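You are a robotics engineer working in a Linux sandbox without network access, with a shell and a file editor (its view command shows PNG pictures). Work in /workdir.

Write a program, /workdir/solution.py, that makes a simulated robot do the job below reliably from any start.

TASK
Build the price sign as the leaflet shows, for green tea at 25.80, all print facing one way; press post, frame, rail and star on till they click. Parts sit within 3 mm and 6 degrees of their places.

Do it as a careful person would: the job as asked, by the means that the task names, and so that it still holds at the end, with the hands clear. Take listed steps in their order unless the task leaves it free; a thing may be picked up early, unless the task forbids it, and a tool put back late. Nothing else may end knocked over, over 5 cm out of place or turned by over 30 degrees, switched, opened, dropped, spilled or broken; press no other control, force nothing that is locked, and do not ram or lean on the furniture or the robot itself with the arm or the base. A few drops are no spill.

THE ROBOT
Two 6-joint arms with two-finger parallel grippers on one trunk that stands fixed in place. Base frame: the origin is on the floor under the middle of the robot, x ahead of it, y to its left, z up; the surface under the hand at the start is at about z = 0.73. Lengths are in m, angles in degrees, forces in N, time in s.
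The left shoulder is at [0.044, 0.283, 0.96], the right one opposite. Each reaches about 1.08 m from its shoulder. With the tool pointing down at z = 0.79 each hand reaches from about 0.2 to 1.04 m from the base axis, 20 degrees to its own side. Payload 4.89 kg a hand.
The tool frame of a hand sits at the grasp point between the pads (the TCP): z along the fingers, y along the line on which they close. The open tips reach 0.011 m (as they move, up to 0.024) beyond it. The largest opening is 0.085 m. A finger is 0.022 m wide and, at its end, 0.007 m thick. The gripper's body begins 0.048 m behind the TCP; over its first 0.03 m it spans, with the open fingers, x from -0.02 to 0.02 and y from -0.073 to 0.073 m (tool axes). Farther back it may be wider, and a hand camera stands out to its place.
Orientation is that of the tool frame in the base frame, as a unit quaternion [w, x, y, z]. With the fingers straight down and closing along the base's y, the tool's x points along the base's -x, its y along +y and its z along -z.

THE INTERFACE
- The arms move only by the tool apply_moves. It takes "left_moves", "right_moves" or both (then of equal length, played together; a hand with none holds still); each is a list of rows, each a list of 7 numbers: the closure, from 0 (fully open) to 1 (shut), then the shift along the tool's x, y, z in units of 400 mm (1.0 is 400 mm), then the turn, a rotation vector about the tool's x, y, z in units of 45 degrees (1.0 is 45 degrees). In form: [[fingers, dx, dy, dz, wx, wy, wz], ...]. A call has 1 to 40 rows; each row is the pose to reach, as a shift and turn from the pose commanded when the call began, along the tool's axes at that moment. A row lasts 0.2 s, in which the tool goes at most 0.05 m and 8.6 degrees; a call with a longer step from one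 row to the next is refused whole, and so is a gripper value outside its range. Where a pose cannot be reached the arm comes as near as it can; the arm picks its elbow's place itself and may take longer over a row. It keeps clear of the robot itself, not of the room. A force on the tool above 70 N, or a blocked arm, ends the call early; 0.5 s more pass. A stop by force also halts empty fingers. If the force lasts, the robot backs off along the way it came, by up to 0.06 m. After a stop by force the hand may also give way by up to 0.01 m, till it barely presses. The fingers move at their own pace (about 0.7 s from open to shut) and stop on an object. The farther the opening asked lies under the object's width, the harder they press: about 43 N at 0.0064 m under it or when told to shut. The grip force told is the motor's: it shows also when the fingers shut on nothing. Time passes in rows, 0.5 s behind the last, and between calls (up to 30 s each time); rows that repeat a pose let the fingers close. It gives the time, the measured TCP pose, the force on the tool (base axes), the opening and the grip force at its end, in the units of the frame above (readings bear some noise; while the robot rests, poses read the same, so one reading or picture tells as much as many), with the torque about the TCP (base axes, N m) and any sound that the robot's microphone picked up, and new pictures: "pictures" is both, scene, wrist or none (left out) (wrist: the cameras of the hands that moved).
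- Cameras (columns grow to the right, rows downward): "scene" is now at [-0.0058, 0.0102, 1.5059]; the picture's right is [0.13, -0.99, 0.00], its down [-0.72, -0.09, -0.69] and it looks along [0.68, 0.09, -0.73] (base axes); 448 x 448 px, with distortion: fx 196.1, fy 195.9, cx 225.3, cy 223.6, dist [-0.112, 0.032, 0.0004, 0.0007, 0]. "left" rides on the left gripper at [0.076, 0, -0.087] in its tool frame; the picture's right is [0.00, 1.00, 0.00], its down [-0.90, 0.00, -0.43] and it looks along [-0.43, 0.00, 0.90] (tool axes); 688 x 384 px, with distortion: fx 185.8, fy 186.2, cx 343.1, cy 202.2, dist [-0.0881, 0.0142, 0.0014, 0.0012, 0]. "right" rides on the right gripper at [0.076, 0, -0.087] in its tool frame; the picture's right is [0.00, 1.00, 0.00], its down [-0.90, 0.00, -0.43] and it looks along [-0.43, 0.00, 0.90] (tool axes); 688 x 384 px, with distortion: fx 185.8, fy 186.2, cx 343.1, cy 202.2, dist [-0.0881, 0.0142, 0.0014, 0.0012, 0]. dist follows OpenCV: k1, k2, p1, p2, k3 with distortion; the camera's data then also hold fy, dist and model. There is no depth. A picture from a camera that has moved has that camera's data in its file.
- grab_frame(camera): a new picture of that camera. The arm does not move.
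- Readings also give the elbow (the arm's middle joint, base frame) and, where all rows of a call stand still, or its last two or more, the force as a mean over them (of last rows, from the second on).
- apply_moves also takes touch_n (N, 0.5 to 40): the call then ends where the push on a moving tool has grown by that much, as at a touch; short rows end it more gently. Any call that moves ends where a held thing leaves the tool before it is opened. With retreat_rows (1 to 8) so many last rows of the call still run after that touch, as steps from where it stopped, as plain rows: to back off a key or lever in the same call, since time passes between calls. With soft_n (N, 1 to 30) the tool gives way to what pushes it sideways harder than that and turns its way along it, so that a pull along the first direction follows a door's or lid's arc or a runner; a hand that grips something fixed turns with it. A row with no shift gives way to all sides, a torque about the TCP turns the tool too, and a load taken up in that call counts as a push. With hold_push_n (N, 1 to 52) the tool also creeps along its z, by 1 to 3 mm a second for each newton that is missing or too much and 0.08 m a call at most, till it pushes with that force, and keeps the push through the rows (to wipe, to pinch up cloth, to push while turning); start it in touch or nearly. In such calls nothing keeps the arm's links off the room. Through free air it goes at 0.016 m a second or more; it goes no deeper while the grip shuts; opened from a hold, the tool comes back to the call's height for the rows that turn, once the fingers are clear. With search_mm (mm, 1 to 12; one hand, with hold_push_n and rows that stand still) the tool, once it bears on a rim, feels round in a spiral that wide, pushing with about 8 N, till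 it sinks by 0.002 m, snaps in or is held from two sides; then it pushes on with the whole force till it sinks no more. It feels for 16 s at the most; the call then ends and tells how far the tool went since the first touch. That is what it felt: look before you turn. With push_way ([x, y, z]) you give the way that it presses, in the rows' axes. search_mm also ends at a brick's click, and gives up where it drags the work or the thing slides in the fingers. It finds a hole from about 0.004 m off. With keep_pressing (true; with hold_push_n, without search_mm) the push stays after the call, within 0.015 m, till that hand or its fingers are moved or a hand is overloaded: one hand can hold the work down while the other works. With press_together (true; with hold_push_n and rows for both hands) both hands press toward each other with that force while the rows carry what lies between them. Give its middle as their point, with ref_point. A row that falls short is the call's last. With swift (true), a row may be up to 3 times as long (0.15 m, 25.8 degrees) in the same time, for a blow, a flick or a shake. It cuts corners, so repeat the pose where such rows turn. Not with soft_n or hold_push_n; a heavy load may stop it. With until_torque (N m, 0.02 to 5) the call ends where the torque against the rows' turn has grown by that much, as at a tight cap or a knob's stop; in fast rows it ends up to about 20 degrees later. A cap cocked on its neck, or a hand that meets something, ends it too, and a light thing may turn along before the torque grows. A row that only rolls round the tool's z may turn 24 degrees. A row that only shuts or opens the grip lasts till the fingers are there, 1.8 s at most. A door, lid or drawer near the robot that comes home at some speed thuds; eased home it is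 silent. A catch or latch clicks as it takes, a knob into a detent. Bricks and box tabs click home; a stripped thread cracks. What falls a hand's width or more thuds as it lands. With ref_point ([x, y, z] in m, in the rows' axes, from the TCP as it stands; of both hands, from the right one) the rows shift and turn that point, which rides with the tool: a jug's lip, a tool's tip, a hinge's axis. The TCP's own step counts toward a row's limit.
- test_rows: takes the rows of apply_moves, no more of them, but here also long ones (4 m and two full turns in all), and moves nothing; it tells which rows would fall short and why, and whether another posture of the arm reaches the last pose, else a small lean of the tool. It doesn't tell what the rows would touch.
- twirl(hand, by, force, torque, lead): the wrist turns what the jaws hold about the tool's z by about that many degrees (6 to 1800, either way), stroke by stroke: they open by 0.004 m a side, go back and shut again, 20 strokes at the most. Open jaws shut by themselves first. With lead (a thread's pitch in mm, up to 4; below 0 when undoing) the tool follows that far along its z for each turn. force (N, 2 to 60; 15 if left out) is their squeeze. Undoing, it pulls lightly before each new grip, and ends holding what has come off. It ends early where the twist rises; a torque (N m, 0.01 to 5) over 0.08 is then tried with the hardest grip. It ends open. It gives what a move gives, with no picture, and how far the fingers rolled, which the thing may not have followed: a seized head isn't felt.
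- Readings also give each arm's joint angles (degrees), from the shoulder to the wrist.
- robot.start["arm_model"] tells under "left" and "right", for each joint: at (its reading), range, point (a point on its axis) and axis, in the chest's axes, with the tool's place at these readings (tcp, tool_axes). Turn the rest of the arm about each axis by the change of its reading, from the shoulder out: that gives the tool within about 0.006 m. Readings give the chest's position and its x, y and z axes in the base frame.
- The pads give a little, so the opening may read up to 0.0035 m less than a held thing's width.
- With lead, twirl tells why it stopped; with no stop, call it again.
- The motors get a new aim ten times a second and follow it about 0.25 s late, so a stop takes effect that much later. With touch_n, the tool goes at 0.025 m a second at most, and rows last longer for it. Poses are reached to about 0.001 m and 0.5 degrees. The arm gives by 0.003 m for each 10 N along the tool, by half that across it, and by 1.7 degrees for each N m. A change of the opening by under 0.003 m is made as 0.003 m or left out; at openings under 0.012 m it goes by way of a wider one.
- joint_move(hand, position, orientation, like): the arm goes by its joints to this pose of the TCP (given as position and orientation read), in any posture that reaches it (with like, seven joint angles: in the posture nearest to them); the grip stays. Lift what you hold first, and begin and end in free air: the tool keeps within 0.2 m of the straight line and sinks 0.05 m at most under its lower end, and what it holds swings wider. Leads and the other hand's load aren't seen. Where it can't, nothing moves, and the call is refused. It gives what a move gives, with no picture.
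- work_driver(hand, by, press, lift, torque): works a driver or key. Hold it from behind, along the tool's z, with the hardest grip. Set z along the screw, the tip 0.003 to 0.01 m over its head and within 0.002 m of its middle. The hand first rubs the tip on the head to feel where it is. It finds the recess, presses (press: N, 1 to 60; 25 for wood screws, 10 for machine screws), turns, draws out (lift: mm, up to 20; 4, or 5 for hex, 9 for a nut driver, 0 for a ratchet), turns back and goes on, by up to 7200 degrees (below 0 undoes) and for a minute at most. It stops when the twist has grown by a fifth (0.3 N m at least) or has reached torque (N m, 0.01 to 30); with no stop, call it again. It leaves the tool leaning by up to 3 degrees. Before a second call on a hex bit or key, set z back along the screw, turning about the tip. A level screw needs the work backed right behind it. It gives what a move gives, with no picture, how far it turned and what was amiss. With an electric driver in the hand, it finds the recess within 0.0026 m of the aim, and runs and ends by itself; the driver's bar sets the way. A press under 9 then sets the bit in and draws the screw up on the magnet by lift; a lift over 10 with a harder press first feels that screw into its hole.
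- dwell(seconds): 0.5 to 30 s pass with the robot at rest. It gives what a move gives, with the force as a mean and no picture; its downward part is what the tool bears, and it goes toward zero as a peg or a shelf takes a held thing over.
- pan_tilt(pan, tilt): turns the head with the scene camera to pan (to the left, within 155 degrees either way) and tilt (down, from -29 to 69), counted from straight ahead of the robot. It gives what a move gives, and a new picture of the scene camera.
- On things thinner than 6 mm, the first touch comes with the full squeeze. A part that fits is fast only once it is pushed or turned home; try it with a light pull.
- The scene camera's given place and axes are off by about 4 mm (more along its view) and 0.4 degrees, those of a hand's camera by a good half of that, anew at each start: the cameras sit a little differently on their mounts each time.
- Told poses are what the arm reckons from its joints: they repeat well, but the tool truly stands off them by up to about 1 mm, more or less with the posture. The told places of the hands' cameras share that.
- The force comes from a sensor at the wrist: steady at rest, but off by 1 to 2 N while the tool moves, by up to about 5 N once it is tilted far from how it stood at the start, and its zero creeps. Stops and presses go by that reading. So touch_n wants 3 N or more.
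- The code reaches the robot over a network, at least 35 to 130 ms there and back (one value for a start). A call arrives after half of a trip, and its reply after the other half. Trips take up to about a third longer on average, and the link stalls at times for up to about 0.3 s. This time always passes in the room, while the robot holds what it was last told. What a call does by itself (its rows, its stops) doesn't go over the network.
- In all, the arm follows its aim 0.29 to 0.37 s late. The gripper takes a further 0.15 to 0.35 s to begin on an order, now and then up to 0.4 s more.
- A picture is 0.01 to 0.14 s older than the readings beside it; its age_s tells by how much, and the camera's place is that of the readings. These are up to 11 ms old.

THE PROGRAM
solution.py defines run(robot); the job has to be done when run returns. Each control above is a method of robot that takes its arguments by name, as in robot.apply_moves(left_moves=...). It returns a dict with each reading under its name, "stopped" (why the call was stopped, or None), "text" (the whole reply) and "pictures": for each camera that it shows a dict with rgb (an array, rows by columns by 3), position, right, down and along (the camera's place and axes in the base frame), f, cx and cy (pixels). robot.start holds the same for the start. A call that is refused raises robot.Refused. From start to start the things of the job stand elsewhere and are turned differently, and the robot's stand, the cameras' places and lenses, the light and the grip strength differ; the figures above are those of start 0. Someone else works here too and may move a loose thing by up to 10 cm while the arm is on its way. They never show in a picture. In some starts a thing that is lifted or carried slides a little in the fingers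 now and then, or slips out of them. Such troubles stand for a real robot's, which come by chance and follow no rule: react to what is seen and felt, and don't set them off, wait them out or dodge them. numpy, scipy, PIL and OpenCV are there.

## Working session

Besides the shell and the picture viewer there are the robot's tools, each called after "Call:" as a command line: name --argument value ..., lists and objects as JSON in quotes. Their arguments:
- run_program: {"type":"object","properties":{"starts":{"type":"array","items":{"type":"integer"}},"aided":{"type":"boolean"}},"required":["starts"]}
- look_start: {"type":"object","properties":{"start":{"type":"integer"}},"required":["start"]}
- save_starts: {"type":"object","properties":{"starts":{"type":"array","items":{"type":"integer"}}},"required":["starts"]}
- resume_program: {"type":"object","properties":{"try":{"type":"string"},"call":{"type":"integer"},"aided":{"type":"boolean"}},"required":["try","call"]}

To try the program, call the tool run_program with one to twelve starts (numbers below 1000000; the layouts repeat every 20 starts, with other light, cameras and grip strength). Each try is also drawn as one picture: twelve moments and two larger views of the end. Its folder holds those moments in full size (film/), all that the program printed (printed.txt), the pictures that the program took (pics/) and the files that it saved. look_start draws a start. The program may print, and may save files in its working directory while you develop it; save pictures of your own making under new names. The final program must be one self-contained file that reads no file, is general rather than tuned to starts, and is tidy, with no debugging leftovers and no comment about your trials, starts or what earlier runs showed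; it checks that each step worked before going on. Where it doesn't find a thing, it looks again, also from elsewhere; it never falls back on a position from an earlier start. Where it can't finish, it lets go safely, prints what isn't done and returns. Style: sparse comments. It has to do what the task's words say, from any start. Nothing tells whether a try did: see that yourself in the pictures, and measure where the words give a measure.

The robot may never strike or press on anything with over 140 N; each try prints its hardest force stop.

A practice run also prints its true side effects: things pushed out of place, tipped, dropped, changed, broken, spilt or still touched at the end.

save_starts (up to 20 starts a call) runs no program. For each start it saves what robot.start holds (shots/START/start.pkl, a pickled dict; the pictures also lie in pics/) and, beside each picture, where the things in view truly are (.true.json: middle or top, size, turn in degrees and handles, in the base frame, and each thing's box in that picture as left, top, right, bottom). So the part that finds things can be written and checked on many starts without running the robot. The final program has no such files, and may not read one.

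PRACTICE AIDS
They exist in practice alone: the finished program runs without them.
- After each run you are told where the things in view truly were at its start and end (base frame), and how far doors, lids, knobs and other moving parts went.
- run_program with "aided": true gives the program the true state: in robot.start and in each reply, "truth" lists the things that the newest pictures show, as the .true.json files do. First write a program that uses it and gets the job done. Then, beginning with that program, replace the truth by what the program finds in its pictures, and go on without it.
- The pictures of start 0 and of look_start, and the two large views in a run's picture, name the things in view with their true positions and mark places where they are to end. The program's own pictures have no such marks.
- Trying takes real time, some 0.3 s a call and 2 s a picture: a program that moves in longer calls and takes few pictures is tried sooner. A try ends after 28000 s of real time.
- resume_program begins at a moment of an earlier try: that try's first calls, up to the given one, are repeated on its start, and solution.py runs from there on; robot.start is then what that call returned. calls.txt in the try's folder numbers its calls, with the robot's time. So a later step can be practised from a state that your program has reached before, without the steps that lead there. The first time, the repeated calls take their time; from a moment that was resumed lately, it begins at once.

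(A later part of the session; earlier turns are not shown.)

```bash
cd /workdir && cat src/d_arm.py src/e_rig.py
```

```text
# ---------------------------------------------------------------- arms and hands

OPEN, EMPTY = 0.085, 0.0015
MOUNT = mm(76, 0, -87) @ turn("y", -25.5) @ turn("z", 90)


def tip(width):
    """How far the finger tips reach beyond the TCP."""
    return min(np.sqrt(0.0571 ** 2 - (width / 2 - 0.005) ** 2) - 0.032, 0.0243)


def hand_boxes(width, camera=True):
    w, t = width / 2 / MM, tip(width) / MM
    finger = [(-11, 11, w, w + 7.5, t - 38, t), (-11, 11, w + 1, w + 12.5, t - 45, t - 6),
              (-14, 14, w + 1, min(w + 31, 73), t - 57, t - 42), (-19, 19, w - 1, min(w + 45, 73), -48, t - 55)]
    rows = finger + [(r[0], r[1], -r[2], -r[3], r[4], r[5]) for r in finger]
    side = 66 + w / 6
    rows += [(-20, 20, -side, side, -98, -48), (-38, 38, -40, 40, -200, -98), (-58, -34, -18, 18, -126, -83)]
    if camera:
        rows += [(62, 99, -20, 20, -120, -84), (30, 66, -6, 6, -130, -105)]
    return Boxes.spans(rows)


class Arm:
    """Closed-form kinematics, elbow up. A posture: base, shoulder, elbow, wrist pitch, wrist yaw, roll (radians)."""

    def __init__(self, model, chest, side):
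        p = np.array(model["point"]) + chest
        self.side, self.base = side, p[0]
        across = unit(np.array(model["axis"][1]))
        self.upper, self.fore = (np.linalg.norm(np.cross(p[b] - p[a], across)) for a, b in ((1, 3), (3, 4)))
        self.offset = abs((p[5] - p[0]) @ across)
        self.wrist = abs((p[6] - p[5]) @ model["axis"][5])
        self.hand = abs((np.array(model["tcp"]) + chest - p[5]) @ model["axis"][6])

    def _plane(self, turned):
        c, s = np.cos(turned), np.sin(turned)
        return np.array([c, -self.side * s, 0]), np.array([-s, -self.side * c, 0])

    def solve(self, T, bend=14.0):
        """The posture for a tool pose, or None if it is out of easy reach."""
        x, z = T[:3, 0], T[:3, 2]
        w = T[:3, 3] - self.hand * z - self.base
        radius = np.hypot(w[0], w[1])
        if radius < 0.25:
            return None
        turned = np.arctan2(-self.side * w[1], w[0]) - np.arcsin(self.offset / radius)
        ahead, inward = self._plane(turned)
        yaw = np.arccos(np.clip(z @ inward, -1, 1))
        pitch = np.arctan2(z @ ahead, -z[2])
        u, h = w @ ahead - self.wrist * np.cos(pitch), w[2] - self.wrist * np.sin(pitch)
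        c = (u * u + h * h - self.upper ** 2 - self.fore ** 2) / (2 * self.upper * self.fore)
        if not np.cos(np.radians(150)) < c < np.cos(np.radians(bend)):
            return None
        elbow = np.arccos(c)
        shoulder = np.arctan2(u, h) - np.arctan2(self.fore * np.sin(elbow), self.upper + self.fore * c)
        back = -np.cos(pitch) * ahead - [0, 0, np.sin(pitch)]
        roll = self.side * np.arctan2(np.cross(x, back) @ z, x @ back)
        degrees = np.degrees([turned, yaw - np.pi / 2, shoulder + elbow + pitch, roll])
        slack = 14.0 - bend
        if np.any(np.abs(degrees - [0, 0, 115, 0]) > np.array([100, 72, 100, 168]) + min(slack, 6)):
            return None
        return np.array([turned, shoulder, elbow, pitch, yaw, roll])

    def attitude(self, q):
        ahead, inward = self._plane(q[0])
        back = -np.cos(q[3]) * ahead - [0, 0, np.sin(q[3])]
        z = np.cos(q[4]) * inward + np.sin(q[4]) * (np.sin(q[3]) * ahead - [0, 0, np.cos(q[3])])
        x = np.cos(q[5]) * back + self.side * np.sin(q[5]) * np.cross(back, z)
        return np.c_[x, np.cross(z, x), z]

    def _joints(self, q):
        ahead, inward = self._plane(q[0])
        along = lambda a: np.sin(a) * ahead + [0, 0, np.cos(a)]
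        elbow = self.base + self.upper * along(q[1])
        first = elbow + self.fore * along(q[1] + q[2])
        second = first + self.offset * inward
        return elbow, first, second, second + self.wrist * along(np.pi / 2 - q[3])

    def place(self, q):
        R = self.attitude(q)
        return pose(self._joints(q)[3] + self.hand * R[:, 2], R)

    def links(self, q):
        """Balls that cover the arm up to the hand: centres and radii."""
        elbow, first, second, third = self._joints(q)
        inward, forward, z = unit(second - first), unit(third - second), self.attitude(q)[:, 2]
        runs = [(self.base + 0.138 * inward, elbow + 0.138 * inward, 8, 0.07), (elbow, first, 9, 0.055),
                (first - 0.01 * inward, second, 4, 0.048), (second - 0.02 * forward, third, 4, 0.048),
                (third - 0.02 * z, third + 0.08 * z, 4, 0.048)]
        return (np.concatenate([np.linspace(a, b, n) for a, b, n, _ in runs]),
                np.concatenate([np.full(n, r) for _, _, n, r in runs]))


def detour(q0, q1, free):
    """Free postures that lead from q0 to q1, or None: two random trees are grown till they meet."""
    levers, rng = np.array([0.8, 0.7, 0.5, 0.3, 0.3, 0.2]), np.random.default_rng(0)

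    def straight(a, b):
        return list(np.linspace(a, b, int(np.linalg.norm((b - a) * levers) / 0.016) + 2)[1:])

    def grow(tree, aim):
        trail = tree[np.linalg.norm((np.array([t[-1] for t in tree]) - aim) * levers, axis=1).argmin()]
        for q in itertools.takewhile(free, straight(trail[-1], aim)):
            trail = trail + [q]
            tree.append(trail)
        return trail

    trees = [[q0]], [[q1]]
    for k in range(300):
        one = grow(trees[k % 2], rng.normal(q0 + (q1 - q0) * rng.random(), 0.15 * rng.random() / levers + 0.1))
        other = grow(trees[1 - k % 2], one[-1])
        if np.allclose(one[-1], other[-1]):
            path = (one + other[::-1])[::1 - 2 * (k % 2)]
            for _ in range(25):
                a, b = sorted(rng.integers(0, len(path), 2))
                cut = straight(path[a], path[b])
                if len(cut) < b - a and all(map(free, cut)):
                    path[a + 1:b + 1] = cut
            return path
    return None


# ---------------------------------------------------------------- moving and looking

class Trouble(Exception):
    """A step did not work; it may be tried again."""


class Dropped(Trouble):
    """What a hand held has left it."""


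class SignMoved(Trouble):
    """The sign does not stand where it stood."""


COMPASS = [turn("z", a)[:3, 0] for a in range(0, 360, 45)]


def aimed(target, distance, yaw, pitch):
    """The tool pose whose camera looks at a point: toward this heading, raised by pitch from straight down."""
    T = turn("z", yaw) @ turn("y", 25.5 - pitch) @ DOWN
    return pose(np.array(target) - apply(T @ MOUNT, (0, 0, distance)), T[:3, :3])


def raised(T, by):
    return shift(z=by) @ T


def between(A, B, step, angle):
    """Poses on the straight way from A to B, ending with B."""
    v = untwist(inv(A) @ B)
    n = int(max(np.linalg.norm(v[:3]) / step, np.degrees(np.linalg.norm(v[3:])) / angle)) + 1
    return [A @ twist(v * (k + 1) / n) for k in range(n)]


class Rig:
    """The two arms with their cameras, and what is known of the things round them."""

    def __init__(self, robot):
        self.robot = robot
        start = robot.start
        chest = np.array(start["chest position"])
        self.arms = {h: Arm(start["arm_model"][h], chest, SIDE[h]) for h in HANDS}
        self.tool, self.width, self.force, self.heard = {}, {}, {}, []
        self.read(start)
        self.closure = {h: float(np.clip(1 - self.width[h] / OPEN, 0, 1)) for h in HANDS}
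        self.mount = {h: MOUNT for h in HANDS}
        self.bias = {h: [] for h in HANDS}
        self.tints = {}
        self.held = {h: None for h in HANDS}
        self.poses, self.home, self.slots, self.built = {}, {}, {}, []
        self.stray, self.unread, self.mistaken, self.missed, self.doubts = set(), set(), [], [], []
        self.room = Boxes([(0.6, 0, TABLE - 0.05)], [(0.5, 0.7, 0.05)])

    def read(self, reply):
        for h in HANDS:
            if h + "_position" in reply:
                w, x, y, z = reply[h + "_orientation"]
                self.tool[h] = pose(reply[h + "_position"], Rotation.from_quat([x, y, z, w]).as_matrix())
                self.width[h] = reply[h + "_width"]
                self.force[h] = np.array(reply[h + "_contact_force"])
        self.heard.append(str(reply.get("heard") or ""))
        self.reply = reply

    # ---- what is where

    def hand_at(self, hand):
        return hand_boxes(self.width[hand]).at(self.tool[hand])

    def holder(self, name):
        return next((hand for hand, load in self.held.items() if load and load[0] == name), None)

    def carried(self, hand):
        name, grip = self.held[hand]
        return self.tool[hand] @ inv(grip)

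    def standing(self, skip=(), exact=False):
        """The boxes of all things that no hand holds."""
        skip = set(skip) | {held[0] for held in self.held.values() if held}
        return Boxes.join((THINGS[n].shape.boxes if exact else THINGS[n].solid).at(T)
                          for n, T in self.poses.items() if n not in skip)

    def posture(self, hand):
        return self.arms[hand].solve(self.tool[hand], bend=0.0)

    def strain(self, hand, T):
        """How awkward a tool pose is for an arm; inf if it is out of reach."""
        q = self.arms[hand].solve(T)
        if q is None:
            return np.inf
        return -SIDE[hand] * T[1, 3] * 2 + 0.15 * abs(q[5]) + 0.4 * abs(q[4] - np.pi / 2) + max(0.7 - q[2], 0)

    def gauge(self, hand, width=None, skip=(), beside=None, loaded=True):
        """A function that gives the clearance (m) of the hand, its load and its arm at a tool pose.
        The other hand counts only if its pose is given as beside."""
        load = loaded and self.held[hand]
        skip = tuple(skip) + ((load[0],) if load else ())
        points = hand_boxes(self.width[hand] if width is None else width).skin(0.009)
        if load:
            points = np.concatenate([points, apply(inv(load[1]), THINGS[load[0]].skin)])
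        solids, balls = [self.room, self.standing(skip)], None
        if beside is not None:
            other = OTHER[hand]
            solids.append(hand_boxes(self.width[other]).at(beside))
            if self.held[other] and self.held[other][0] not in skip:
                solids.append(THINGS[self.held[other][0]].solid.at(beside @ inv(self.held[other][1])))
            q = self.arms[other].solve(beside, bend=0.0)
            balls = None if q is None else self.arms[other].links(q)
        solids = Boxes.join(solids)

        def clearance(T, bend=14.0):
            q = self.arms[hand].solve(T, bend)
            if q is None:
                return -1.0
            centres, radii = self.arms[hand].links(q)
            p = apply(T, points)
            gap = min(solids.near(T[:3, 3], 0.27).distance(p).min(), (solids.distance(centres) - radii).min())
            if balls:
                mine, size = np.concatenate([centres, p[::7]]), np.r_[radii, np.zeros(len(p[::7]))]
                gap = min(gap, (np.linalg.norm(mine[:, None] - balls[0], axis=2) - size[:, None] - balls[1]).min() - 0.01)
            return gap

        return clearance

    # ---- moving

    def follow(self, hand, path, **options):
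        """Runs the tool through these poses. Returns why it stopped, if it did."""
        while path:
            rows, base = [], inv(self.tool[hand])
            for T in path[:40]:
                v = untwist(base @ T)
                if np.linalg.norm(v[3:]) > 2.6:
                    break
                rows.append([self.closure[hand]] + (v / np.repeat([0.4, np.pi / 4], 3)).tolist())
            path = path[len(rows):]
            self.read(self.robot.apply_moves(**{hand + "_moves": rows}, **options))
            stopped = self.reply["stopped"]
            if stopped and self.held[hand] and not options:
                self.read(self.robot.dwell(seconds=1.0))
            self.check_hold()
            if stopped:
                return stopped
        return None

    def check_hold(self):
        for hand, load in self.held.items():
            if load and self.width[hand] < EMPTY:
                self.poses[load[0]] = self.carried(hand)
                self.held[hand] = None
                raise Dropped(f"the {load[0]} has left the {hand} hand")

    def line(self, hand, T, step=0.03, **options):
        return self.follow(hand, between(self.tool[hand], T, step, 6.0), **options)

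    def settle(self, hand, T):
        """Takes out what is left between the tool and T."""
        for _ in range(3):
            distance, angle = apart(self.tool[hand], T)
            if distance < 0.0003 and angle < 0.15:
                break
            self.line(hand, T)

    def fingers(self, hand, width):
        closure = float(np.clip(1 - width / OPEN, 0, 1))
        if closure != self.closure[hand]:
            self.closure[hand] = closure
            self.follow(hand, [self.tool[hand]])

    def route(self, hand, goal, margin=0.02):
        """A clear way to the goal: straight if it can be, else up, across and down, else any way round."""
        arm, start = self.arms[hand], self.tool[hand]
        q0, q1 = self.posture(hand), arm.solve(goal)
        if q1 is None:
            return None
        clearance = self.gauge(hand, beside=self.tool[OTHER[hand]])
        step = 0.03 if self.held[hand] else 0.042
        first, last = (min(clearance(T, 2.0) - 0.002, 0.008) for T in (start, goal))
        if last < 0:
            return None

        def lifted(T, z, inward):
            T = raised(T, max(z - T[2, 3], 0))
            for _ in range(30):
                if arm.solve(T) is not None and inward <= 0:
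                    break
                T[:2, 3] += 0.01 * unit(np.array([0.45, 0.3 * arm.side]) - T[:2, 3])
                inward -= 0.01
            return T

        def across(A, B):
            if q0 is None:
                return between(A, B, step, 7.0)
            qa, qb = arm.solve(A, 2.0), arm.solve(B, 2.0)
            if qa is None or qb is None:
                return [B]
            swept = np.abs(qb - qa)[[0, 3, 4, 5]]
            n = int(max(np.linalg.norm(B[:3, 3] - A[:3, 3]) / step, np.degrees(np.linalg.norm(swept)) / 6.5)) + 1
            while True:
                path = [A] + [pose(A[:3, 3] + (B - A)[:3, 3] * s, arm.attitude(qa + (qb - qa) * s))
                              for s in np.arange(1, n + 1) / n]
                if max(apart(a, b)[1] for a, b in zip(path, path[1:])) < 7.8:
                    return path[1:]
                n += 2

        def passes(path, need):
            dense = [T for a, b in zip(path, path[1:]) for T in between(a, b, 0.022, 10)]
            return all(clearance(T, 2.0) > need(T) for T in dense[::3] + dense[1::3] + dense[2::3])

        def need(T, growth=0.15):
            away = [np.linalg.norm(T[:3, 3] - E[:3, 3]) + np.radians(apart(T, E)[1]) * 0.1 for E in (start, goal)]
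            return min(margin, first + growth * away[0], last + growth * away[1])

        def leg(A, B):
            return [] if close(A, B, 0.002, 0.5) else between(A, B, step, 7.0)

        def free(q):
            T = arm.place(q)
            return T[0, 3] > 0.2 and T[2, 3] < 1.3 and clearance(T, 8.0) > need(T, 0.07)

        path = across(start, goal)
        if passes([start] + path, need):
            return path
        for inward in (0.0, 0.1):
            for z in np.arange(min(start[2, 3], goal[2, 3]) + 0.03, 1.25, 0.03):
                A, B = lifted(start, z, inward), lifted(goal, z, inward)
                up, path, down = leg(start, A), across(A, B), leg(B, goal)
                if passes([A] + path, need) and passes([start] + up, lambda _: first) and passes([B] + down, lambda _: last):
                    return up + path + down
        postures = None if q0 is None else detour(q0, q1, free)
        return postures and [arm.place(q) for q in postures[1:]]

    def travel(self, hand, goal):
        if close(self.tool[hand], goal, 0.001, 0.5):
            return
        path = self.route(hand, goal)
        other = OTHER[hand]
        if path is None and not self.held[other]:
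            self.park(other)
            path = self.route(hand, goal)
        if path is None:
            raise Trouble(f"no clear way for the {hand} hand")
        stopped = self.follow(hand, path)
        if stopped or apart(self.tool[hand], goal)[0] > 0.01:
            raise Trouble(f"the {hand} hand did not get there: {stopped}")

    def park(self, hand):
        goal = shift(0.4, 0.4 * SIDE[hand], 1.08) @ DOWN
        if apart(self.tool[hand], goal)[0] > 0.02:
            self.follow(hand, self.route(hand, goal) or [])

    # ---- looking

    def look(self, camera):
        picture = self.robot.grab_frame(camera=camera)["pictures"][camera]
        return self.view(camera, picture)

    def view(self, camera, picture):
        u, _, vt = np.linalg.svd(np.array([picture["right"], picture["down"], picture["along"]]).T)
        T, tool = pose(picture["position"], u @ vt), None
        if camera in HANDS:
            tool = T @ inv(MOUNT)
            self.bias[camera].append(self.tool[camera][:3, 3] - tool[:3, 3])
            tool[:3, 3] += np.median(self.bias[camera], axis=0)
            T = tool @ self.mount[camera]
        tints = self.tints.setdefault(camera, [])
        tint = table_tint(picture["rgb"])
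        if tint is not None:
            tints.append(tint)
        hidden = Boxes.join(self.hand_at(h) for h in HANDS)
        return View(picture, T, camera, tool, hidden, np.median(tints, axis=0) if tints else 1.0)

    def vantage(self, hand, target, distance, yaws, pitch, beside=None):
        """The clear tool pose that looks at the target from the first of these headings that has one."""
        clearance = self.gauge(hand, OPEN, beside=beside)
        for extra in (0.0, 0.03, 0.06, 0.1):
            for yaw in yaws:
                T = aimed(target, distance + extra, yaw, pitch)
                if clearance(T) > 0.015:
                    return T
        return None
```

```bash
cd /workdir && cat src/f_bench.py src/z_main.py; cat dbg.py
```

```text
# ---------------------------------------------------------------- finding the things

GLYPHS = {"0": "00000ff03ff83efc3c7c3c3c3c3c3c3c3c3c3c3c3c3c3c3c3c3c3c3c3c7c3e7c3ffc1ff807e00000",
          "2": "03c01ff03ff83ffc7c7c7c7c7c7c387c007c00f800f001e003c007800f001f003f003ffc3ffc3ffc",
          "3": "03c01ff83ffc3f7c3e3c003c007c01fc01f801f8007c003c3c3c3c3c3c7c3e7c1ff80ff000000000",
          "5": "1ff83ffc3ffc3e003c003e003ff03ff83efc1c7c003c003c003c3c3c3c3c3e3c3ffc1ff80ff00000",
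          "6": "00000ff01ff83ef83c7c3c383c003c003fe03ff83ffc3cfc3c7c3c3c3c3c3c3c3e7c1ff81ff003c0",
          "8": "00000ff81ff83f7c3e3c3c3c3c7c1efc1ff81ff83f7c3e3c3c3c3c3c3c3c3c7c3efc1ff80ff00000",
          "9": "01801ff03ff83ef83c7c7c7c7c7c7c7c7e7c3ffc3ffc0ffc007c007c3c7c3c783ff83ff00fe00000"}
SEEN, FOUND = 0.3, 0.45


def digit_scores(view, T):
    """How well the front of a tile at T matches each digit."""
    x, z = np.meshgrid((np.arange(48) - 23.5) * 0.75, 34.5 - (np.arange(50) - 24.5))
    rgb = sample(view.rgb, view.project(apply(T, np.stack([x, np.full_like(x, -3), z], -1) * MM))) + 3
    ink = ramp(rgb[..., 1] / rgb[..., 0], 0.85, 0.2).astype(np.float32)
    scores = []
    for code in GLYPHS.values():
        bits = np.unpackbits(np.frombuffer(bytes.fromhex(code), np.uint8)).reshape(20, 16)
        glyph = cv2.GaussianBlur(np.kron(bits, np.ones((2, 2))).astype(np.float32), (0, 0), 1.0)
        scores.append(cv2.matchTemplate(ink, glyph, cv2.TM_CCOEFF_NORMED).max())
    return np.array(scores)


def print_match(name, T, view, others):
    """Above 0 if a picture shows the print on the front of a part at T, below 0 if it shows none, else 0."""
    points, printed = FRONTS[name]
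    points, eye = apply(T, points), view.T[:3, 3]
    uv = view.project(points)
    seen = view.within(uv) & (Boxes.join([others, view.hidden]).hits(eye, points) > 1)
    if unit(points.mean(0) - eye) @ T[:3, 1] < 0.35 or min(seen[printed].mean(), seen[~printed].mean()) < 0.35:
        return 0.0
    tone, printed = np.log(sample(view.rgb, uv[seen]) + 10), printed[seen]
    tone -= np.median(tone[~printed], axis=0)
    ink = ramp(-tone.mean(1) if name == "yuan" else np.ptp(tone, axis=1), 0.22, 0.5)
    return ink[printed].mean() - 1.5 * ink[~printed].mean() - 0.12


def arrow_contrast(views, T, others):
    """How much brighter the place of the foot's arrow is than the plate opposite."""
    points = apply(T, np.array([(0, -42, 8.6), (0, 42, 8.6)]) * MM)
    total = 0.0
    for v in views:
        uv = v.project(points)
        if v.within(uv).all() and (Boxes.join([others, v.hidden]).hits(v.T[:3, 3], points) > 1).all():
            total -= np.diff(sample(v.rgb, uv).mean(1))[0]
    return total


def tab_side(T, views, others):
    """The rail's pose T, or the same upside down if the pictures show no red where its tab would be."""

    def missing(T):
        tab, total = THINGS["rail"].solid.pick([1]).grown(-0.002).at(T).skin(0.002), 0.0
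        for v in views:
            uv = v.project(tab)
            seen = v.within(uv) & (Boxes.join([others, v.hidden]).hits(v.T[:3, 3], tab) > 1)
            total += np.mean(seen * (1 - likeness(sample(v.rgb, uv), "red")))
        return total

    over = T @ mm(z=15.7) @ turn("x", 180)
    return over if missing(T) > missing(over) + 0.15 else T


class Bench(Rig):
    """Finds the things on the table and keeps track of them."""

    def measure_table(self):
        x, y = np.arange(0.1, 1.3, 0.005), np.arange(-0.9, 1.0, 0.005)
        points = np.stack(np.meshgrid(x, y, [TABLE], indexing="ij"), -1)[:, :, 0]
        scene = self.look("scene")
        top = likeness(sample(scene.rgb, scene.project(points)), "table") > 0.5
        top = cv2.morphologyEx(top.astype(np.uint8), cv2.MORPH_OPEN, np.ones((5, 5)))
        rows, columns = np.flatnonzero(top.sum(1) > 50), np.flatnonzero(top.sum(0) > 30)
        if not len(rows) or not len(columns):
            raise Trouble("the table is not in view")
        self.area = np.array([x[rows[[0, -1]]], y[columns[[0, -1]]]])
        near, far, right, left = self.area.ravel() / MM
        self.room = Boxes.spans([(near - 10, far, right, left, 600, TABLE / MM), (far + 10, far + 300, -900, 900, 0, 2000),
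                                 (0, far, left + 10, left + 300, 0, 2000), (near, far, right - 90, right - 400, 0, 1100)])

    def overview(self, again=0):
        """Pictures of the whole table from both hands."""
        near, middle = self.area[0, 0], self.area[1].mean()
        views = []
        for hand in HANDS:
            s = SIDE[hand]
            for x, y, z, yaw, pitch in ((0.13, 0.22, 1.06, 0, 42), (0.33, 0.3, 1.14, 0, 18), (0.4, 0.22, 1.14, -80, 15)):
                for back in np.arange(0, 0.2, 0.02):
                    eye = (near + x - back, middle + s * (y - 0.08 * again), z)
                    T = aimed(eye, 0, s * (yaw + 25 * again), pitch)
                    if self.arms[hand].solve(T) is not None:
                        views += self.glance(hand, T)
                        break
            self.park(hand)
        return views

    def reaches(self, hand, T):
        try:
            if T is not None:
                self.travel(hand, T)
        except Dropped:
            raise
        except Trouble:
            return False
        return T is not None

    def glance(self, hand, T):
        """A list of the one picture taken from T; empty if the hand cannot get there."""
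        return [self.look(hand)] if self.reaches(hand, T) else []

    def search(self, name, views, area=None, hints=(), thing=None, stances=None, skip=(), loose=False, least=FOUND):
        """Looks for a thing in these pictures: at the hinted poses, in its stances and, if it is loose, in any
        attitude. Gives its pose, or None."""
        thing, skip = thing or THINGS[name], [name, *skip]
        scenery = [(THINGS[n], T) for n, T in self.poses.items() if n not in skip and not self.holder(n)]
        survey = Survey(views, self.area if area is None else area, self.area, scenery)
        guesses = [(0.45, T) for T in hints] + survey.candidates(thing, stances or thing.stances, thing.headings, 6)
        if loose and name not in ("foot", "post"):
            for colour in [*thing.colours] + ["bright"] * (name == "yuan"):
                guesses += survey.tumbled(thing, colour, 6)
        known, found = self.standing(skip), []
        spread = leeway(5, 5, 4, 6, 6, 6) if loose else leeway(8, 8, 3, 2, 2, 5)
        for score, T in guesses:
            T, quality = fit(thing.shape, T, views, spread, known)
            centre = apply(T, thing.skin.mean(0))
            wrong = sum(n == name and np.linalg.norm(centre - place) < 0.015 for n, place in self.mistaken)
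            found.append((0.6 * score + better_half(quality), wrong, T))
        self.scores = np.round([f[0] for f in found], 2)  # dev
        found = [(score - 0.2 * wrong, T) for score, wrong, T in found if score > least]
        if not found:
            return None
        T = max(found, key=lambda f: f[0])[1]
        if name == "foot" and arrow_contrast(views, T, Boxes.join([known, thing.solid.pick([1]).at(T)])) < 0:
            T = T @ turn("z", 180)
        return tab_side(T, views, known) if name == "rail" else T

    def survey(self):
        for hand in HANDS:
            self.park(hand)
        self.measure_table()
        names = ["leaflet", "frame", "full rack", "card rack", "rail", "foot", "card", "star", "star rack", "post",
                 "frame rest"]
        views = []
        for again in range(3):
            views += self.overview(again)
            for name in names:
                hints = [self.poses["card rack"] @ mm(0, 25, 8)] if name == "card" and "card rack" in self.poses else []
                T = None if name in self.poses else self.search(name, views, hints=hints)
                if T is not None:
                    self.poses[name] = T
            if len(self.poses) == len(names):
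                return
        missing = [name for name in names if name not in self.poses and name not in ("leaflet", "star rack", "frame rest")]
        if missing:
            raise Trouble("not found on the table: " + ", ".join(missing))

    def middle(self, name):
        return apply(self.poses[name], THINGS[name].skin.mean(0))

    def refit(self, name, views, spread=leeway(5, 5, 3, 2, 2, 4), start=None, ends=True):
        """Sharpens a thing's pose. Gives how well the pictures bear it out, or 0 if one from outside the hand
        that holds it does not."""
        thing, others = THINGS[name], self.standing([name], True)
        T, quality = fit(thing.shape, self.poses[name] if start is None else start, views, spread, others, 10.0, ends)
        level = thing.at_rest(T)
        if level is not None:
            level, steady = fit(thing.shape, level, views, leeway(3, 3, 0.3, 0.2, 0.2, 3), others, 6.0, ends)
            if mean(steady) > mean(quality) - 0.06:
                T, quality = level, steady
        if mean(quality) < SEEN or any(q < 0.6 * SEEN and v.hand != self.holder(name) for q, v in zip(quality, views)):
            return 0.0
        self.poses[name] = T
        return mean(quality)

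    def calibrate(self, hand):
        """Finds how the camera sits on its hand, from pictures of the foot taken all round."""
        s, centre = SIDE[hand], self.middle("foot")
        views = []
        for yaws, pitch in (((-90, -70), 55), ((-150, -130), 30), ((0, -20), 45), ((80, 60, 40), 25)):
            views += self.glance(hand, self.vantage(hand, centre, 0.2, s * np.array(yaws), pitch))
        foot, shape = self.poses["foot"], THINGS["foot"].shape
        items = [(v, shape, lambda x, v=v: inv(v.tool @ MOUNT @ twist(x[6:])) @ foot @ twist(x[:6])) for v in views]
        x, quality = adjust(items, np.r_[leeway(5, 5, 0.05, 0.02, 0.02, 3), leeway(2, 2, 3, 0.25, 0.25, 0.25)],
                            self.standing(["foot"], True), 12.0)
        if len(views) < 3 or not np.all(quality > SEEN):
            return False
        self.mount[hand], self.poses["foot"] = MOUNT @ twist(x[6:]), foot @ twist(x[:6])
        if arrow_contrast(views, self.poses["foot"], THINGS["foot"].solid.pick([1]).at(foot)) < 0:
            self.poses["foot"] = self.poses["foot"] @ turn("z", 180)
        return True

    def read_tiles(self, again):
        """Tells the tiles in their rack apart by their print."""
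        rack = self.poses["full rack"]
        hand, yaw = self.nearest_hand("full rack"), heading(rack) + 90
        views = []
        for x in (-70, 70):
            target = apply(rack @ mm(x, 30, 80), (0, 0, 0))
            views += self.glance(hand, self.vantage(hand, target, 0.2, (yaw, yaw + 15, yaw - 15), 50 - 6 * again))
        if not views or not self.refit("full rack", views):
            return False
        rack = self.poses["full rack"]
        unread = [slot for slot in RACK_SLOTS if slot[3] is None]
        scores = np.array([np.max([digit_scores(v, rack @ mm(*slot[:3])) for v in views], axis=0) for slot in unread])
        slots, digits = linear_sum_assignment(-scores)
        if scores[slots, digits].min() < 0.6:
            return False
        self.slots = {list(GLYPHS)[d]: unread[s] for s, d in zip(slots, digits)}
        self.slots.update({slot[3]: slot for slot in RACK_SLOTS if slot[3]})
        self.place_rack(self.poses.pop("full rack"))
        return True

    def place_rack(self, T):
        self.poses["tile rack"] = T
        self.poses.update({mark: T @ mm(*slot[:3]) for mark, slot in self.slots.items()})

    def nearest_hand(self, name):
        return "left" if self.middle(name)[1] > 0 else "right"

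    def look_round(self, points, distance, count, skip=(), again=0):
        """Pictures of these points from several sides, chosen so that none of them stays hidden."""
        others, options = self.standing(skip), []
        free = [hand for hand in HANDS if not self.held[hand]]
        for hand in free:
            self.fingers(hand, OPEN)
            clearance = self.gauge(hand)
            for yaw in np.arange(0, 360, 20) + 7 * again:
                for pitch, farther in ((18, 0), (35, 0), (48, 0), (62, 0), (18, 0.09), (40, 0.09)):
                    T = aimed(points.mean(0), distance + farther, yaw, pitch)
                    if clearance(T) > 0.018:
                        cost = abs(pitch - (35, 50, 20)[again % 3]) / 250 + farther + 0.1 * self.strain(hand, T)
                        options.append((others.hits((T @ MOUNT)[:3, 3], points) > 1, cost, yaw, hand, T))
        chosen, wanted = [], np.ones(len(points))
        while options and len(chosen) < count:
            seen, _, yaw, hand, T = max(options, key=lambda o: np.average(o[0], weights=wanted) - o[1])
            chosen.append((hand, self.arms[hand].solve(T)[5], T))
            wanted[seen] *= 0.4
            options = [o for o in options if abs(wrap(o[2] - yaw)) > 55]
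        views = []
        for hand, _, T in sorted(chosen, key=lambda c: c[:2]):
            if OTHER[hand] in free:
                self.park(OTHER[hand])
            views += self.glance(hand, T)
        return views

    def look_about(self, centre, skip, again):
        """Pictures of the table round a point."""
        patch = Boxes([(*centre[:2], TABLE + 0.015)], [(0.1, 0.1, 1e-4)]).skin(0.02)
        return self.look_round(patch, 0.3, 4, skip, again)

    def read_print(self, name, views):
        """Turns a part's pose the way round in which its print shows, or else the way that is not ruled out."""
        poses, others = [self.poses[name] @ F for F in THINGS[name].flips], self.standing([name])
        scores = np.array([max((print_match(name, T, v, others) for v in views), key=abs, default=0) for T in poses])
        second, best = np.sort(scores)[-2:]
        if best > 0.12 and best > second + 0.1:
            self.unread.discard(name)
        self.poses[name] = poses[scores.argmax()]

    def find_rack(self, name, views):
        """Finds a part's rack anew, and takes along what stands in it."""
        rack = RACKS[name]
        before = self.poses[rack]
        tiles = rack == "tile rack"
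        thing, riders = (tile_rack(self.slots.values()), self.slots) if tiles else (None, [name])
        T = self.search(rack, views, before[:2, 3:] + [-0.15, 0.15], [before], thing, skip=riders)
        if T is not None:
            self.poses[rack] = T
            if tiles:
                self.place_rack(T)
            self.home[name] = T @ inv(before) @ self.home[name]

    def find_again(self, name, again):
        """Finds a thing that is not where it was: moved, alone or with its rack, or dropped."""
        last, centre, views = self.poses[name], self.middle(name), []
        self.home.setdefault(name, last)
        for sweep, least in enumerate((0.8, 0.7, FOUND)):
            views += self.look_about(centre, [name], again + sweep) if sweep < 2 else self.overview(again % 3)
            if RACKS.get(name) in self.poses and np.linalg.norm((self.middle(RACKS[name]) - centre)[:2]) < 0.22:
                self.find_rack(name, views)
            hints = [self.home[name], last]
            T = self.search(name, views, centre[:2, None] + [-0.18, 0.18] if sweep < 2 else None, hints,
                            loose=name != "full rack", least=least)
            if T is not None:
                known = [T @ F for F in THINGS[name].flips for hint in hints if close(T @ F, hint, 0.012, 12)]
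                self.poses[name] = known[0] if known else T
                if not known or name in self.stray:
                    self.stray.add(name)
                    self.unread |= {name} & set(FRONTS)
                    self.slots.pop(name, None)
                return
        raise Trouble(f"the {name} is lost")


def run(robot):
    job = Job(robot)
    try:
        job.build()
    except (Trouble, robot.Refused) as trouble:
        missing = [step.name for step in STEPS if step.name not in job.built]
        print(f"Stopped: {trouble}. Not fitted: {', '.join(missing)}.")
    job.clear_hands()
    for doubt in job.doubts:
        print(f"In doubt: {doubt}.")


# ================= development only =================
import pickle as _pk, time as _tm, base64 as _b64, zlib as _zl, traceback as _tb
np.set_printoptions(precision=2, suppress=True, linewidth=200)
_D = dict(n=0, calls=0, job=None, t0=_tm.time(), truth={})
_NAMES={'foot':'sign foot','post':'sign post','frame':'sign frame','rail':'top rail','card':'green tea card','star':'orange star','full rack':'tile rack','tile rack':'tile rack','star rack':'post rack','card rack':'card rack','frame rest':'frame rest',
 '2':'figure two tile','5':'figure five tile','8':'figure eight tile','0':'figure zero tile','3':'figure three tile','6':'figure six tile','9':'figure nine tile','.':'point tile','yuan':'white currency tile'}
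def LOG(*a):
    with open('log.txt', 'a') as f: print('[%d]' % _D['calls'], *a, file=f)
def _six(T): return untwist(T) * np.r_[[1e3] * 3, [57.3] * 3]
def _state(j): return {k: v for k, v in vars(j).items() if k not in ('robot', 'arms', 'reply', 'heard', 'room')} | {'room': vars(j.room)}
def _plain(o):
    if isinstance(o, View): return ('View', getattr(o, 'n', -1))
    return o
class _Robot:
    def __init__(s, r): s.r, s.start, s.Refused = r, r.start, r.Refused
    def __getattr__(s, k):
        def call(**kw):
            _D['calls'] += 1
            try: out = getattr(s.r, k)(**kw)
            except s.Refused as e:
                LOG('REFUSED', k, e); raise
            for t in out.get('truth') or []:
                if isinstance(t, dict):
                    o = _D['truth'].get(t['name'])
                    if o and np.abs(np.array(o['centre']) - t['centre']).max() > 0.004 and t['name'] not in [_NAMES[h[0]] for h in _D['job'].held.values() if h]:
                        LOG('TRUTH moved', t['name'], o['centre'], o['yaw'], '->', t['centre'], t['yaw'], t['tilt'])
                    _D['truth'][t['name']] = t
            extra = {a: b for a, b in out.items() if 'hear' in a and b}
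            if (out.get('stopped') and 'as was asked' not in out['stopped']) or any(extra.values()) or 'short' in out['text'] or 'search_mm' in kw:
                LOG('   reply', {a: b for a, b in kw.items() if 'moves' not in a}, out['stopped'], [l for l in out['text'].split('\n') if l.split(':')[0] not in out][:3], extra)
            _D['last'] = out; _D['ws'] = _D.get('ws', [])[-3:] + [(out.get('left_width'), out.get('right_width'))]
            return out
        return call
def _wrap(cls, name, after=None, before=None):
    old = getattr(cls, name)
    def new(self, *a, **k):
        if before: before(self, *a, **k)
        try: r = old(self, *a, **k)
        except Trouble as e:
            LOG('TROUBLE in', name, e, *([_D['ws'][:3]] if name == 'pinch' else [])); raise
        if after: after(self, r, *a, **k)
        return r
    setattr(cls, name, new)
def _view(self, v, camera, picture):
    v.n = _D['n']; _D['n'] += 1
    d = dict(vars(v), hidden=vars(v.hidden), rgb=None, raw=cv2.imencode('.png', picture['rgb'])[1], gains=np.median(self.tints[camera], axis=0) if self.tints[camera] else 1.0,
             poses=dict(self.poses), held=dict(self.held), tools=dict(self.tool), call=_D['calls'])
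    with open('views.pkl', 'ab') as f: _pk.dump(d, f)
_wrap(Rig, 'view', _view)
_adjust = adjust
def adjust(items, *a, **k):
    x, q = _adjust(items, *a, **k)
    names = [next((n for n, t in THINGS.items() if t.shape is s), '?') for _, s, _ in items]
    if not _D.get('quiet'):
        LOG('  fit', ' '.join('%s@%d:%.2f' % (n, v.n, k) for n, (v, _, _), k in zip(names, items, q)), *(np.round(c * np.r_[[1e3] * 3, [57.3] * 3], 1) for c in x.reshape(-1, 6)))
    with open('fits.pkl', 'ab') as f: _pk.dump([(v.n, n, g(0 * x), g(x)) for n, (v, _, g) in zip(names, items)], f)
    _D['q'] = q
    return x, q
def _where(j, name, T=None):
    if T is None and name not in j.poses: return 'none'
    T = j.poses[name] if T is None else T; b = THINGS[name].solid; c = apply(T, ((b.c - b.h).min(0) + (b.c + b.h).max(0)) / 2)
    t = _D['truth'].get(_NAMES.get(name))
    return '%s yaw %.1f lean %.1f' % (np.round(c * 1e3, 1), heading(T), lean(T)) + (' truth %s %s' % (t['centre'], t['yaw']) if t else '')
_wrap(Bench, 'search', lambda s, r, name, *a, **k: (_D.update(quiet=0), LOG('search', name, getattr(s, 'scores', ''), _where(s, name, r) if r is not None else None)), lambda s, *a, **k: _D.update(quiet=1))
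_wrap(Bench, 'refit', lambda s, r, name, *a, **k: LOG('refit', name, '%.2f' % r, _where(s, name)))
_wrap(Bench, 'calibrate', lambda s, r, h: LOG('calibrate', h, r, _where(s, 'foot')))
_wrap(Bench, 'read_tiles', lambda s, r, h: LOG('read', r, [(m, np.round(s.poses[m][:2, 3], 2)) for m in PRICE if m in s.poses]))
_wrap(Job, 'pinch', lambda s, r, name, hand, g, w, *a, **k: LOG('took', name, hand, 'cost %.2f open %.0f' % (g.cost, w * 1e3), 'width %.1f' % (s.width[hand] * 1e3), s.force[hand]))
for _n in 'travel insert close_up pick_up show_print hand_over measure meet find_again find_sign set_foot sort_tiles'.split(): _wrap(Job, _n)
_wrap(Job, 'shows', lambda s, r, name, *a: LOG('shows', name, r, _where(s, name)))
_wrap(Job, 'meet', lambda s, r, hand, *a: LOG('met', hand, r, 'tool', s.tool[hand][:3, 3], 'z', s.tool[hand][:3, 2]))
_wrap(Job, 'hand_over', lambda s, r, hand, *a: LOG('handed over to', r, s.width))
_wrap(Job, 'read_print', lambda s, r, name, views: LOG('print', name, name not in s.unread, [np.round([print_match(name, s.poses[name] @ F, v, s.standing([name])) for v in views], 2) for F in THINGS[name].flips]))
_wrap(Job, 'find_again', lambda s, r, name, *a: LOG('found again', name, 'stray' if name in s.stray else 'known', _where(s, name)))
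def _save(j, tag):
    LOG('=====', tag, 'robot t', j.reply.get('time'), 'real %.0f' % (_tm.time() - _D['t0']))
    _pk.dump((_D['calls'], _D['n'], _state(j)), open('state_%s.pkl' % tag, 'wb'))
_wrap(Job, 'mount_part', None, lambda s, step, again: _save(s, step.name + ('_%d' % again if again else '')))
def _note(self, what, step, hand, goal):
    LOG(what, step.name, 'off goal', (self.tool[hand][:3, 3] - goal[:3, 3]) * 1e3, 'force', self.force[hand], 'width %.1f' % (self.width[hand] * 1e3), bool(self.reply['stopped']))
Job.note = _note
Job.note2 = lambda s, name, T, views: LOG('final', name, [np.round(np.sort(digit_scores(v, T))[-2:], 2) if name in GLYPHS else round(float(print_match(name, T, v, s.standing([name], True))), 2) for v in views])
_prepare = Job.prepare
Job.prepare = lambda s: None if s.poses else _prepare(s)
# forced troubles, to practise the fallbacks
_aligner = Job.aligner
def _offaligner(self, step, hand):
    align = _aligner(self, step, hand)
    if 'offset:' + step.name not in FORCE: return align
    def off():
        r = align(); n, g = self.held[hand]; self.held[hand] = (n, mm(2.5, 3.2) @ g); return r
    return off
Job.aligner = _offaligner
_press = Job.press_home
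def _nopress(self, hand, forces):
    if self.held[hand] and 'nopress:' + self.held[hand][0] in FORCE: return
    _press(self, hand, forces)
Job.press_home = _nopress
_wrap(Job, 'press_on_top', lambda s, r, name: LOG('pressed on top', name, s.clicked()))
_wrap(Job, 'put_away', lambda s, r, *a: LOG('put away'))
_insert = Job.insert
def _shiftinsert(self, step, hand, again):
    if 'shift:' + step.name in FORCE:
        FORCE.remove('shift:' + step.name); c = pose(self.middle('foot')); LOG('FORCED shift')
        for n in self.built: self.poses[n] = mm(25, -45) @ c @ turn('z', 12) @ inv(c) @ self.poses[n]
    if 'stuck:' + step.name in FORCE and again < 3: raise Trouble('forced')
    return _insert(self, step, hand, again)
Job.insert = _shiftinsert
def _restore(j):
    if not RESUME: return False
    _D['calls'], _D['n'], st = _pk.loads(_zl.decompress(_b64.b64decode(RESUME)))
    room = st.pop('room'); vars(j).update(st); vars(j.room).update(room); j.read(j.robot.start)
    return True
_init = Rig.__init__
def _newinit(self, robot):
    _init(self, _Robot(robot)); _D['job'] = self; _restore(self)
Rig.__init__ = _newinit
# deliberate drops, to practise the recovery
_follow = Rig.follow
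def _dropfollow(self, hand, path, **o):
    load = self.held[hand]
    rng = _D.setdefault('rng', np.random.default_rng(int(abs(self.robot.start['left_position'][0]) * 1e4) + SEED))
    if load and load[0] + '?' in DROPS:
        DROPS.remove(load[0] + '?')
        if rng.random() < 0.4: DROPS.append(load[0])
    if load and load[0] in DROPS and len(path) > 7 and not o and not self.held[OTHER[hand]]:
        DROPS.remove(load[0]); k = int(rng.integers(2, len(path) + 1))
        _follow(self, hand, path[:k]); LOG('DELIBERATE DROP', load[0], self.carried(hand)[:3, 3])
        self.held[hand] = None; self.fingers(hand, self.width[hand] + 0.012); self.read(self.robot.dwell(seconds=1.0)); self.held[hand] = load
        self.fingers(hand, 0.0); LOG('still held'); return _follow(self, hand, path[k:])
    return _follow(self, hand, path, **o)
Rig.follow = _dropfollow
_persist = Job.persist
def _goon(self, name, action):
    if name in self.built: return
    if vars(self).pop('first_lost', None): self.find_again(name, 0)
    try: _persist(self, name, action)
    except Trouble as e:
        LOG('GAVE UP', name, e); print('gave up', name, e)
        if not (GOON and (name in PRICE or name == 'card')): raise
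        self.clear_hands()
Job.persist = _goon
_run = run
def run(robot):
    try: _run(robot)
    except Exception:
        LOG(_tb.format_exc()); print(_tb.format_exc()[-600:])
    _save(_D['job'], 'end')
```

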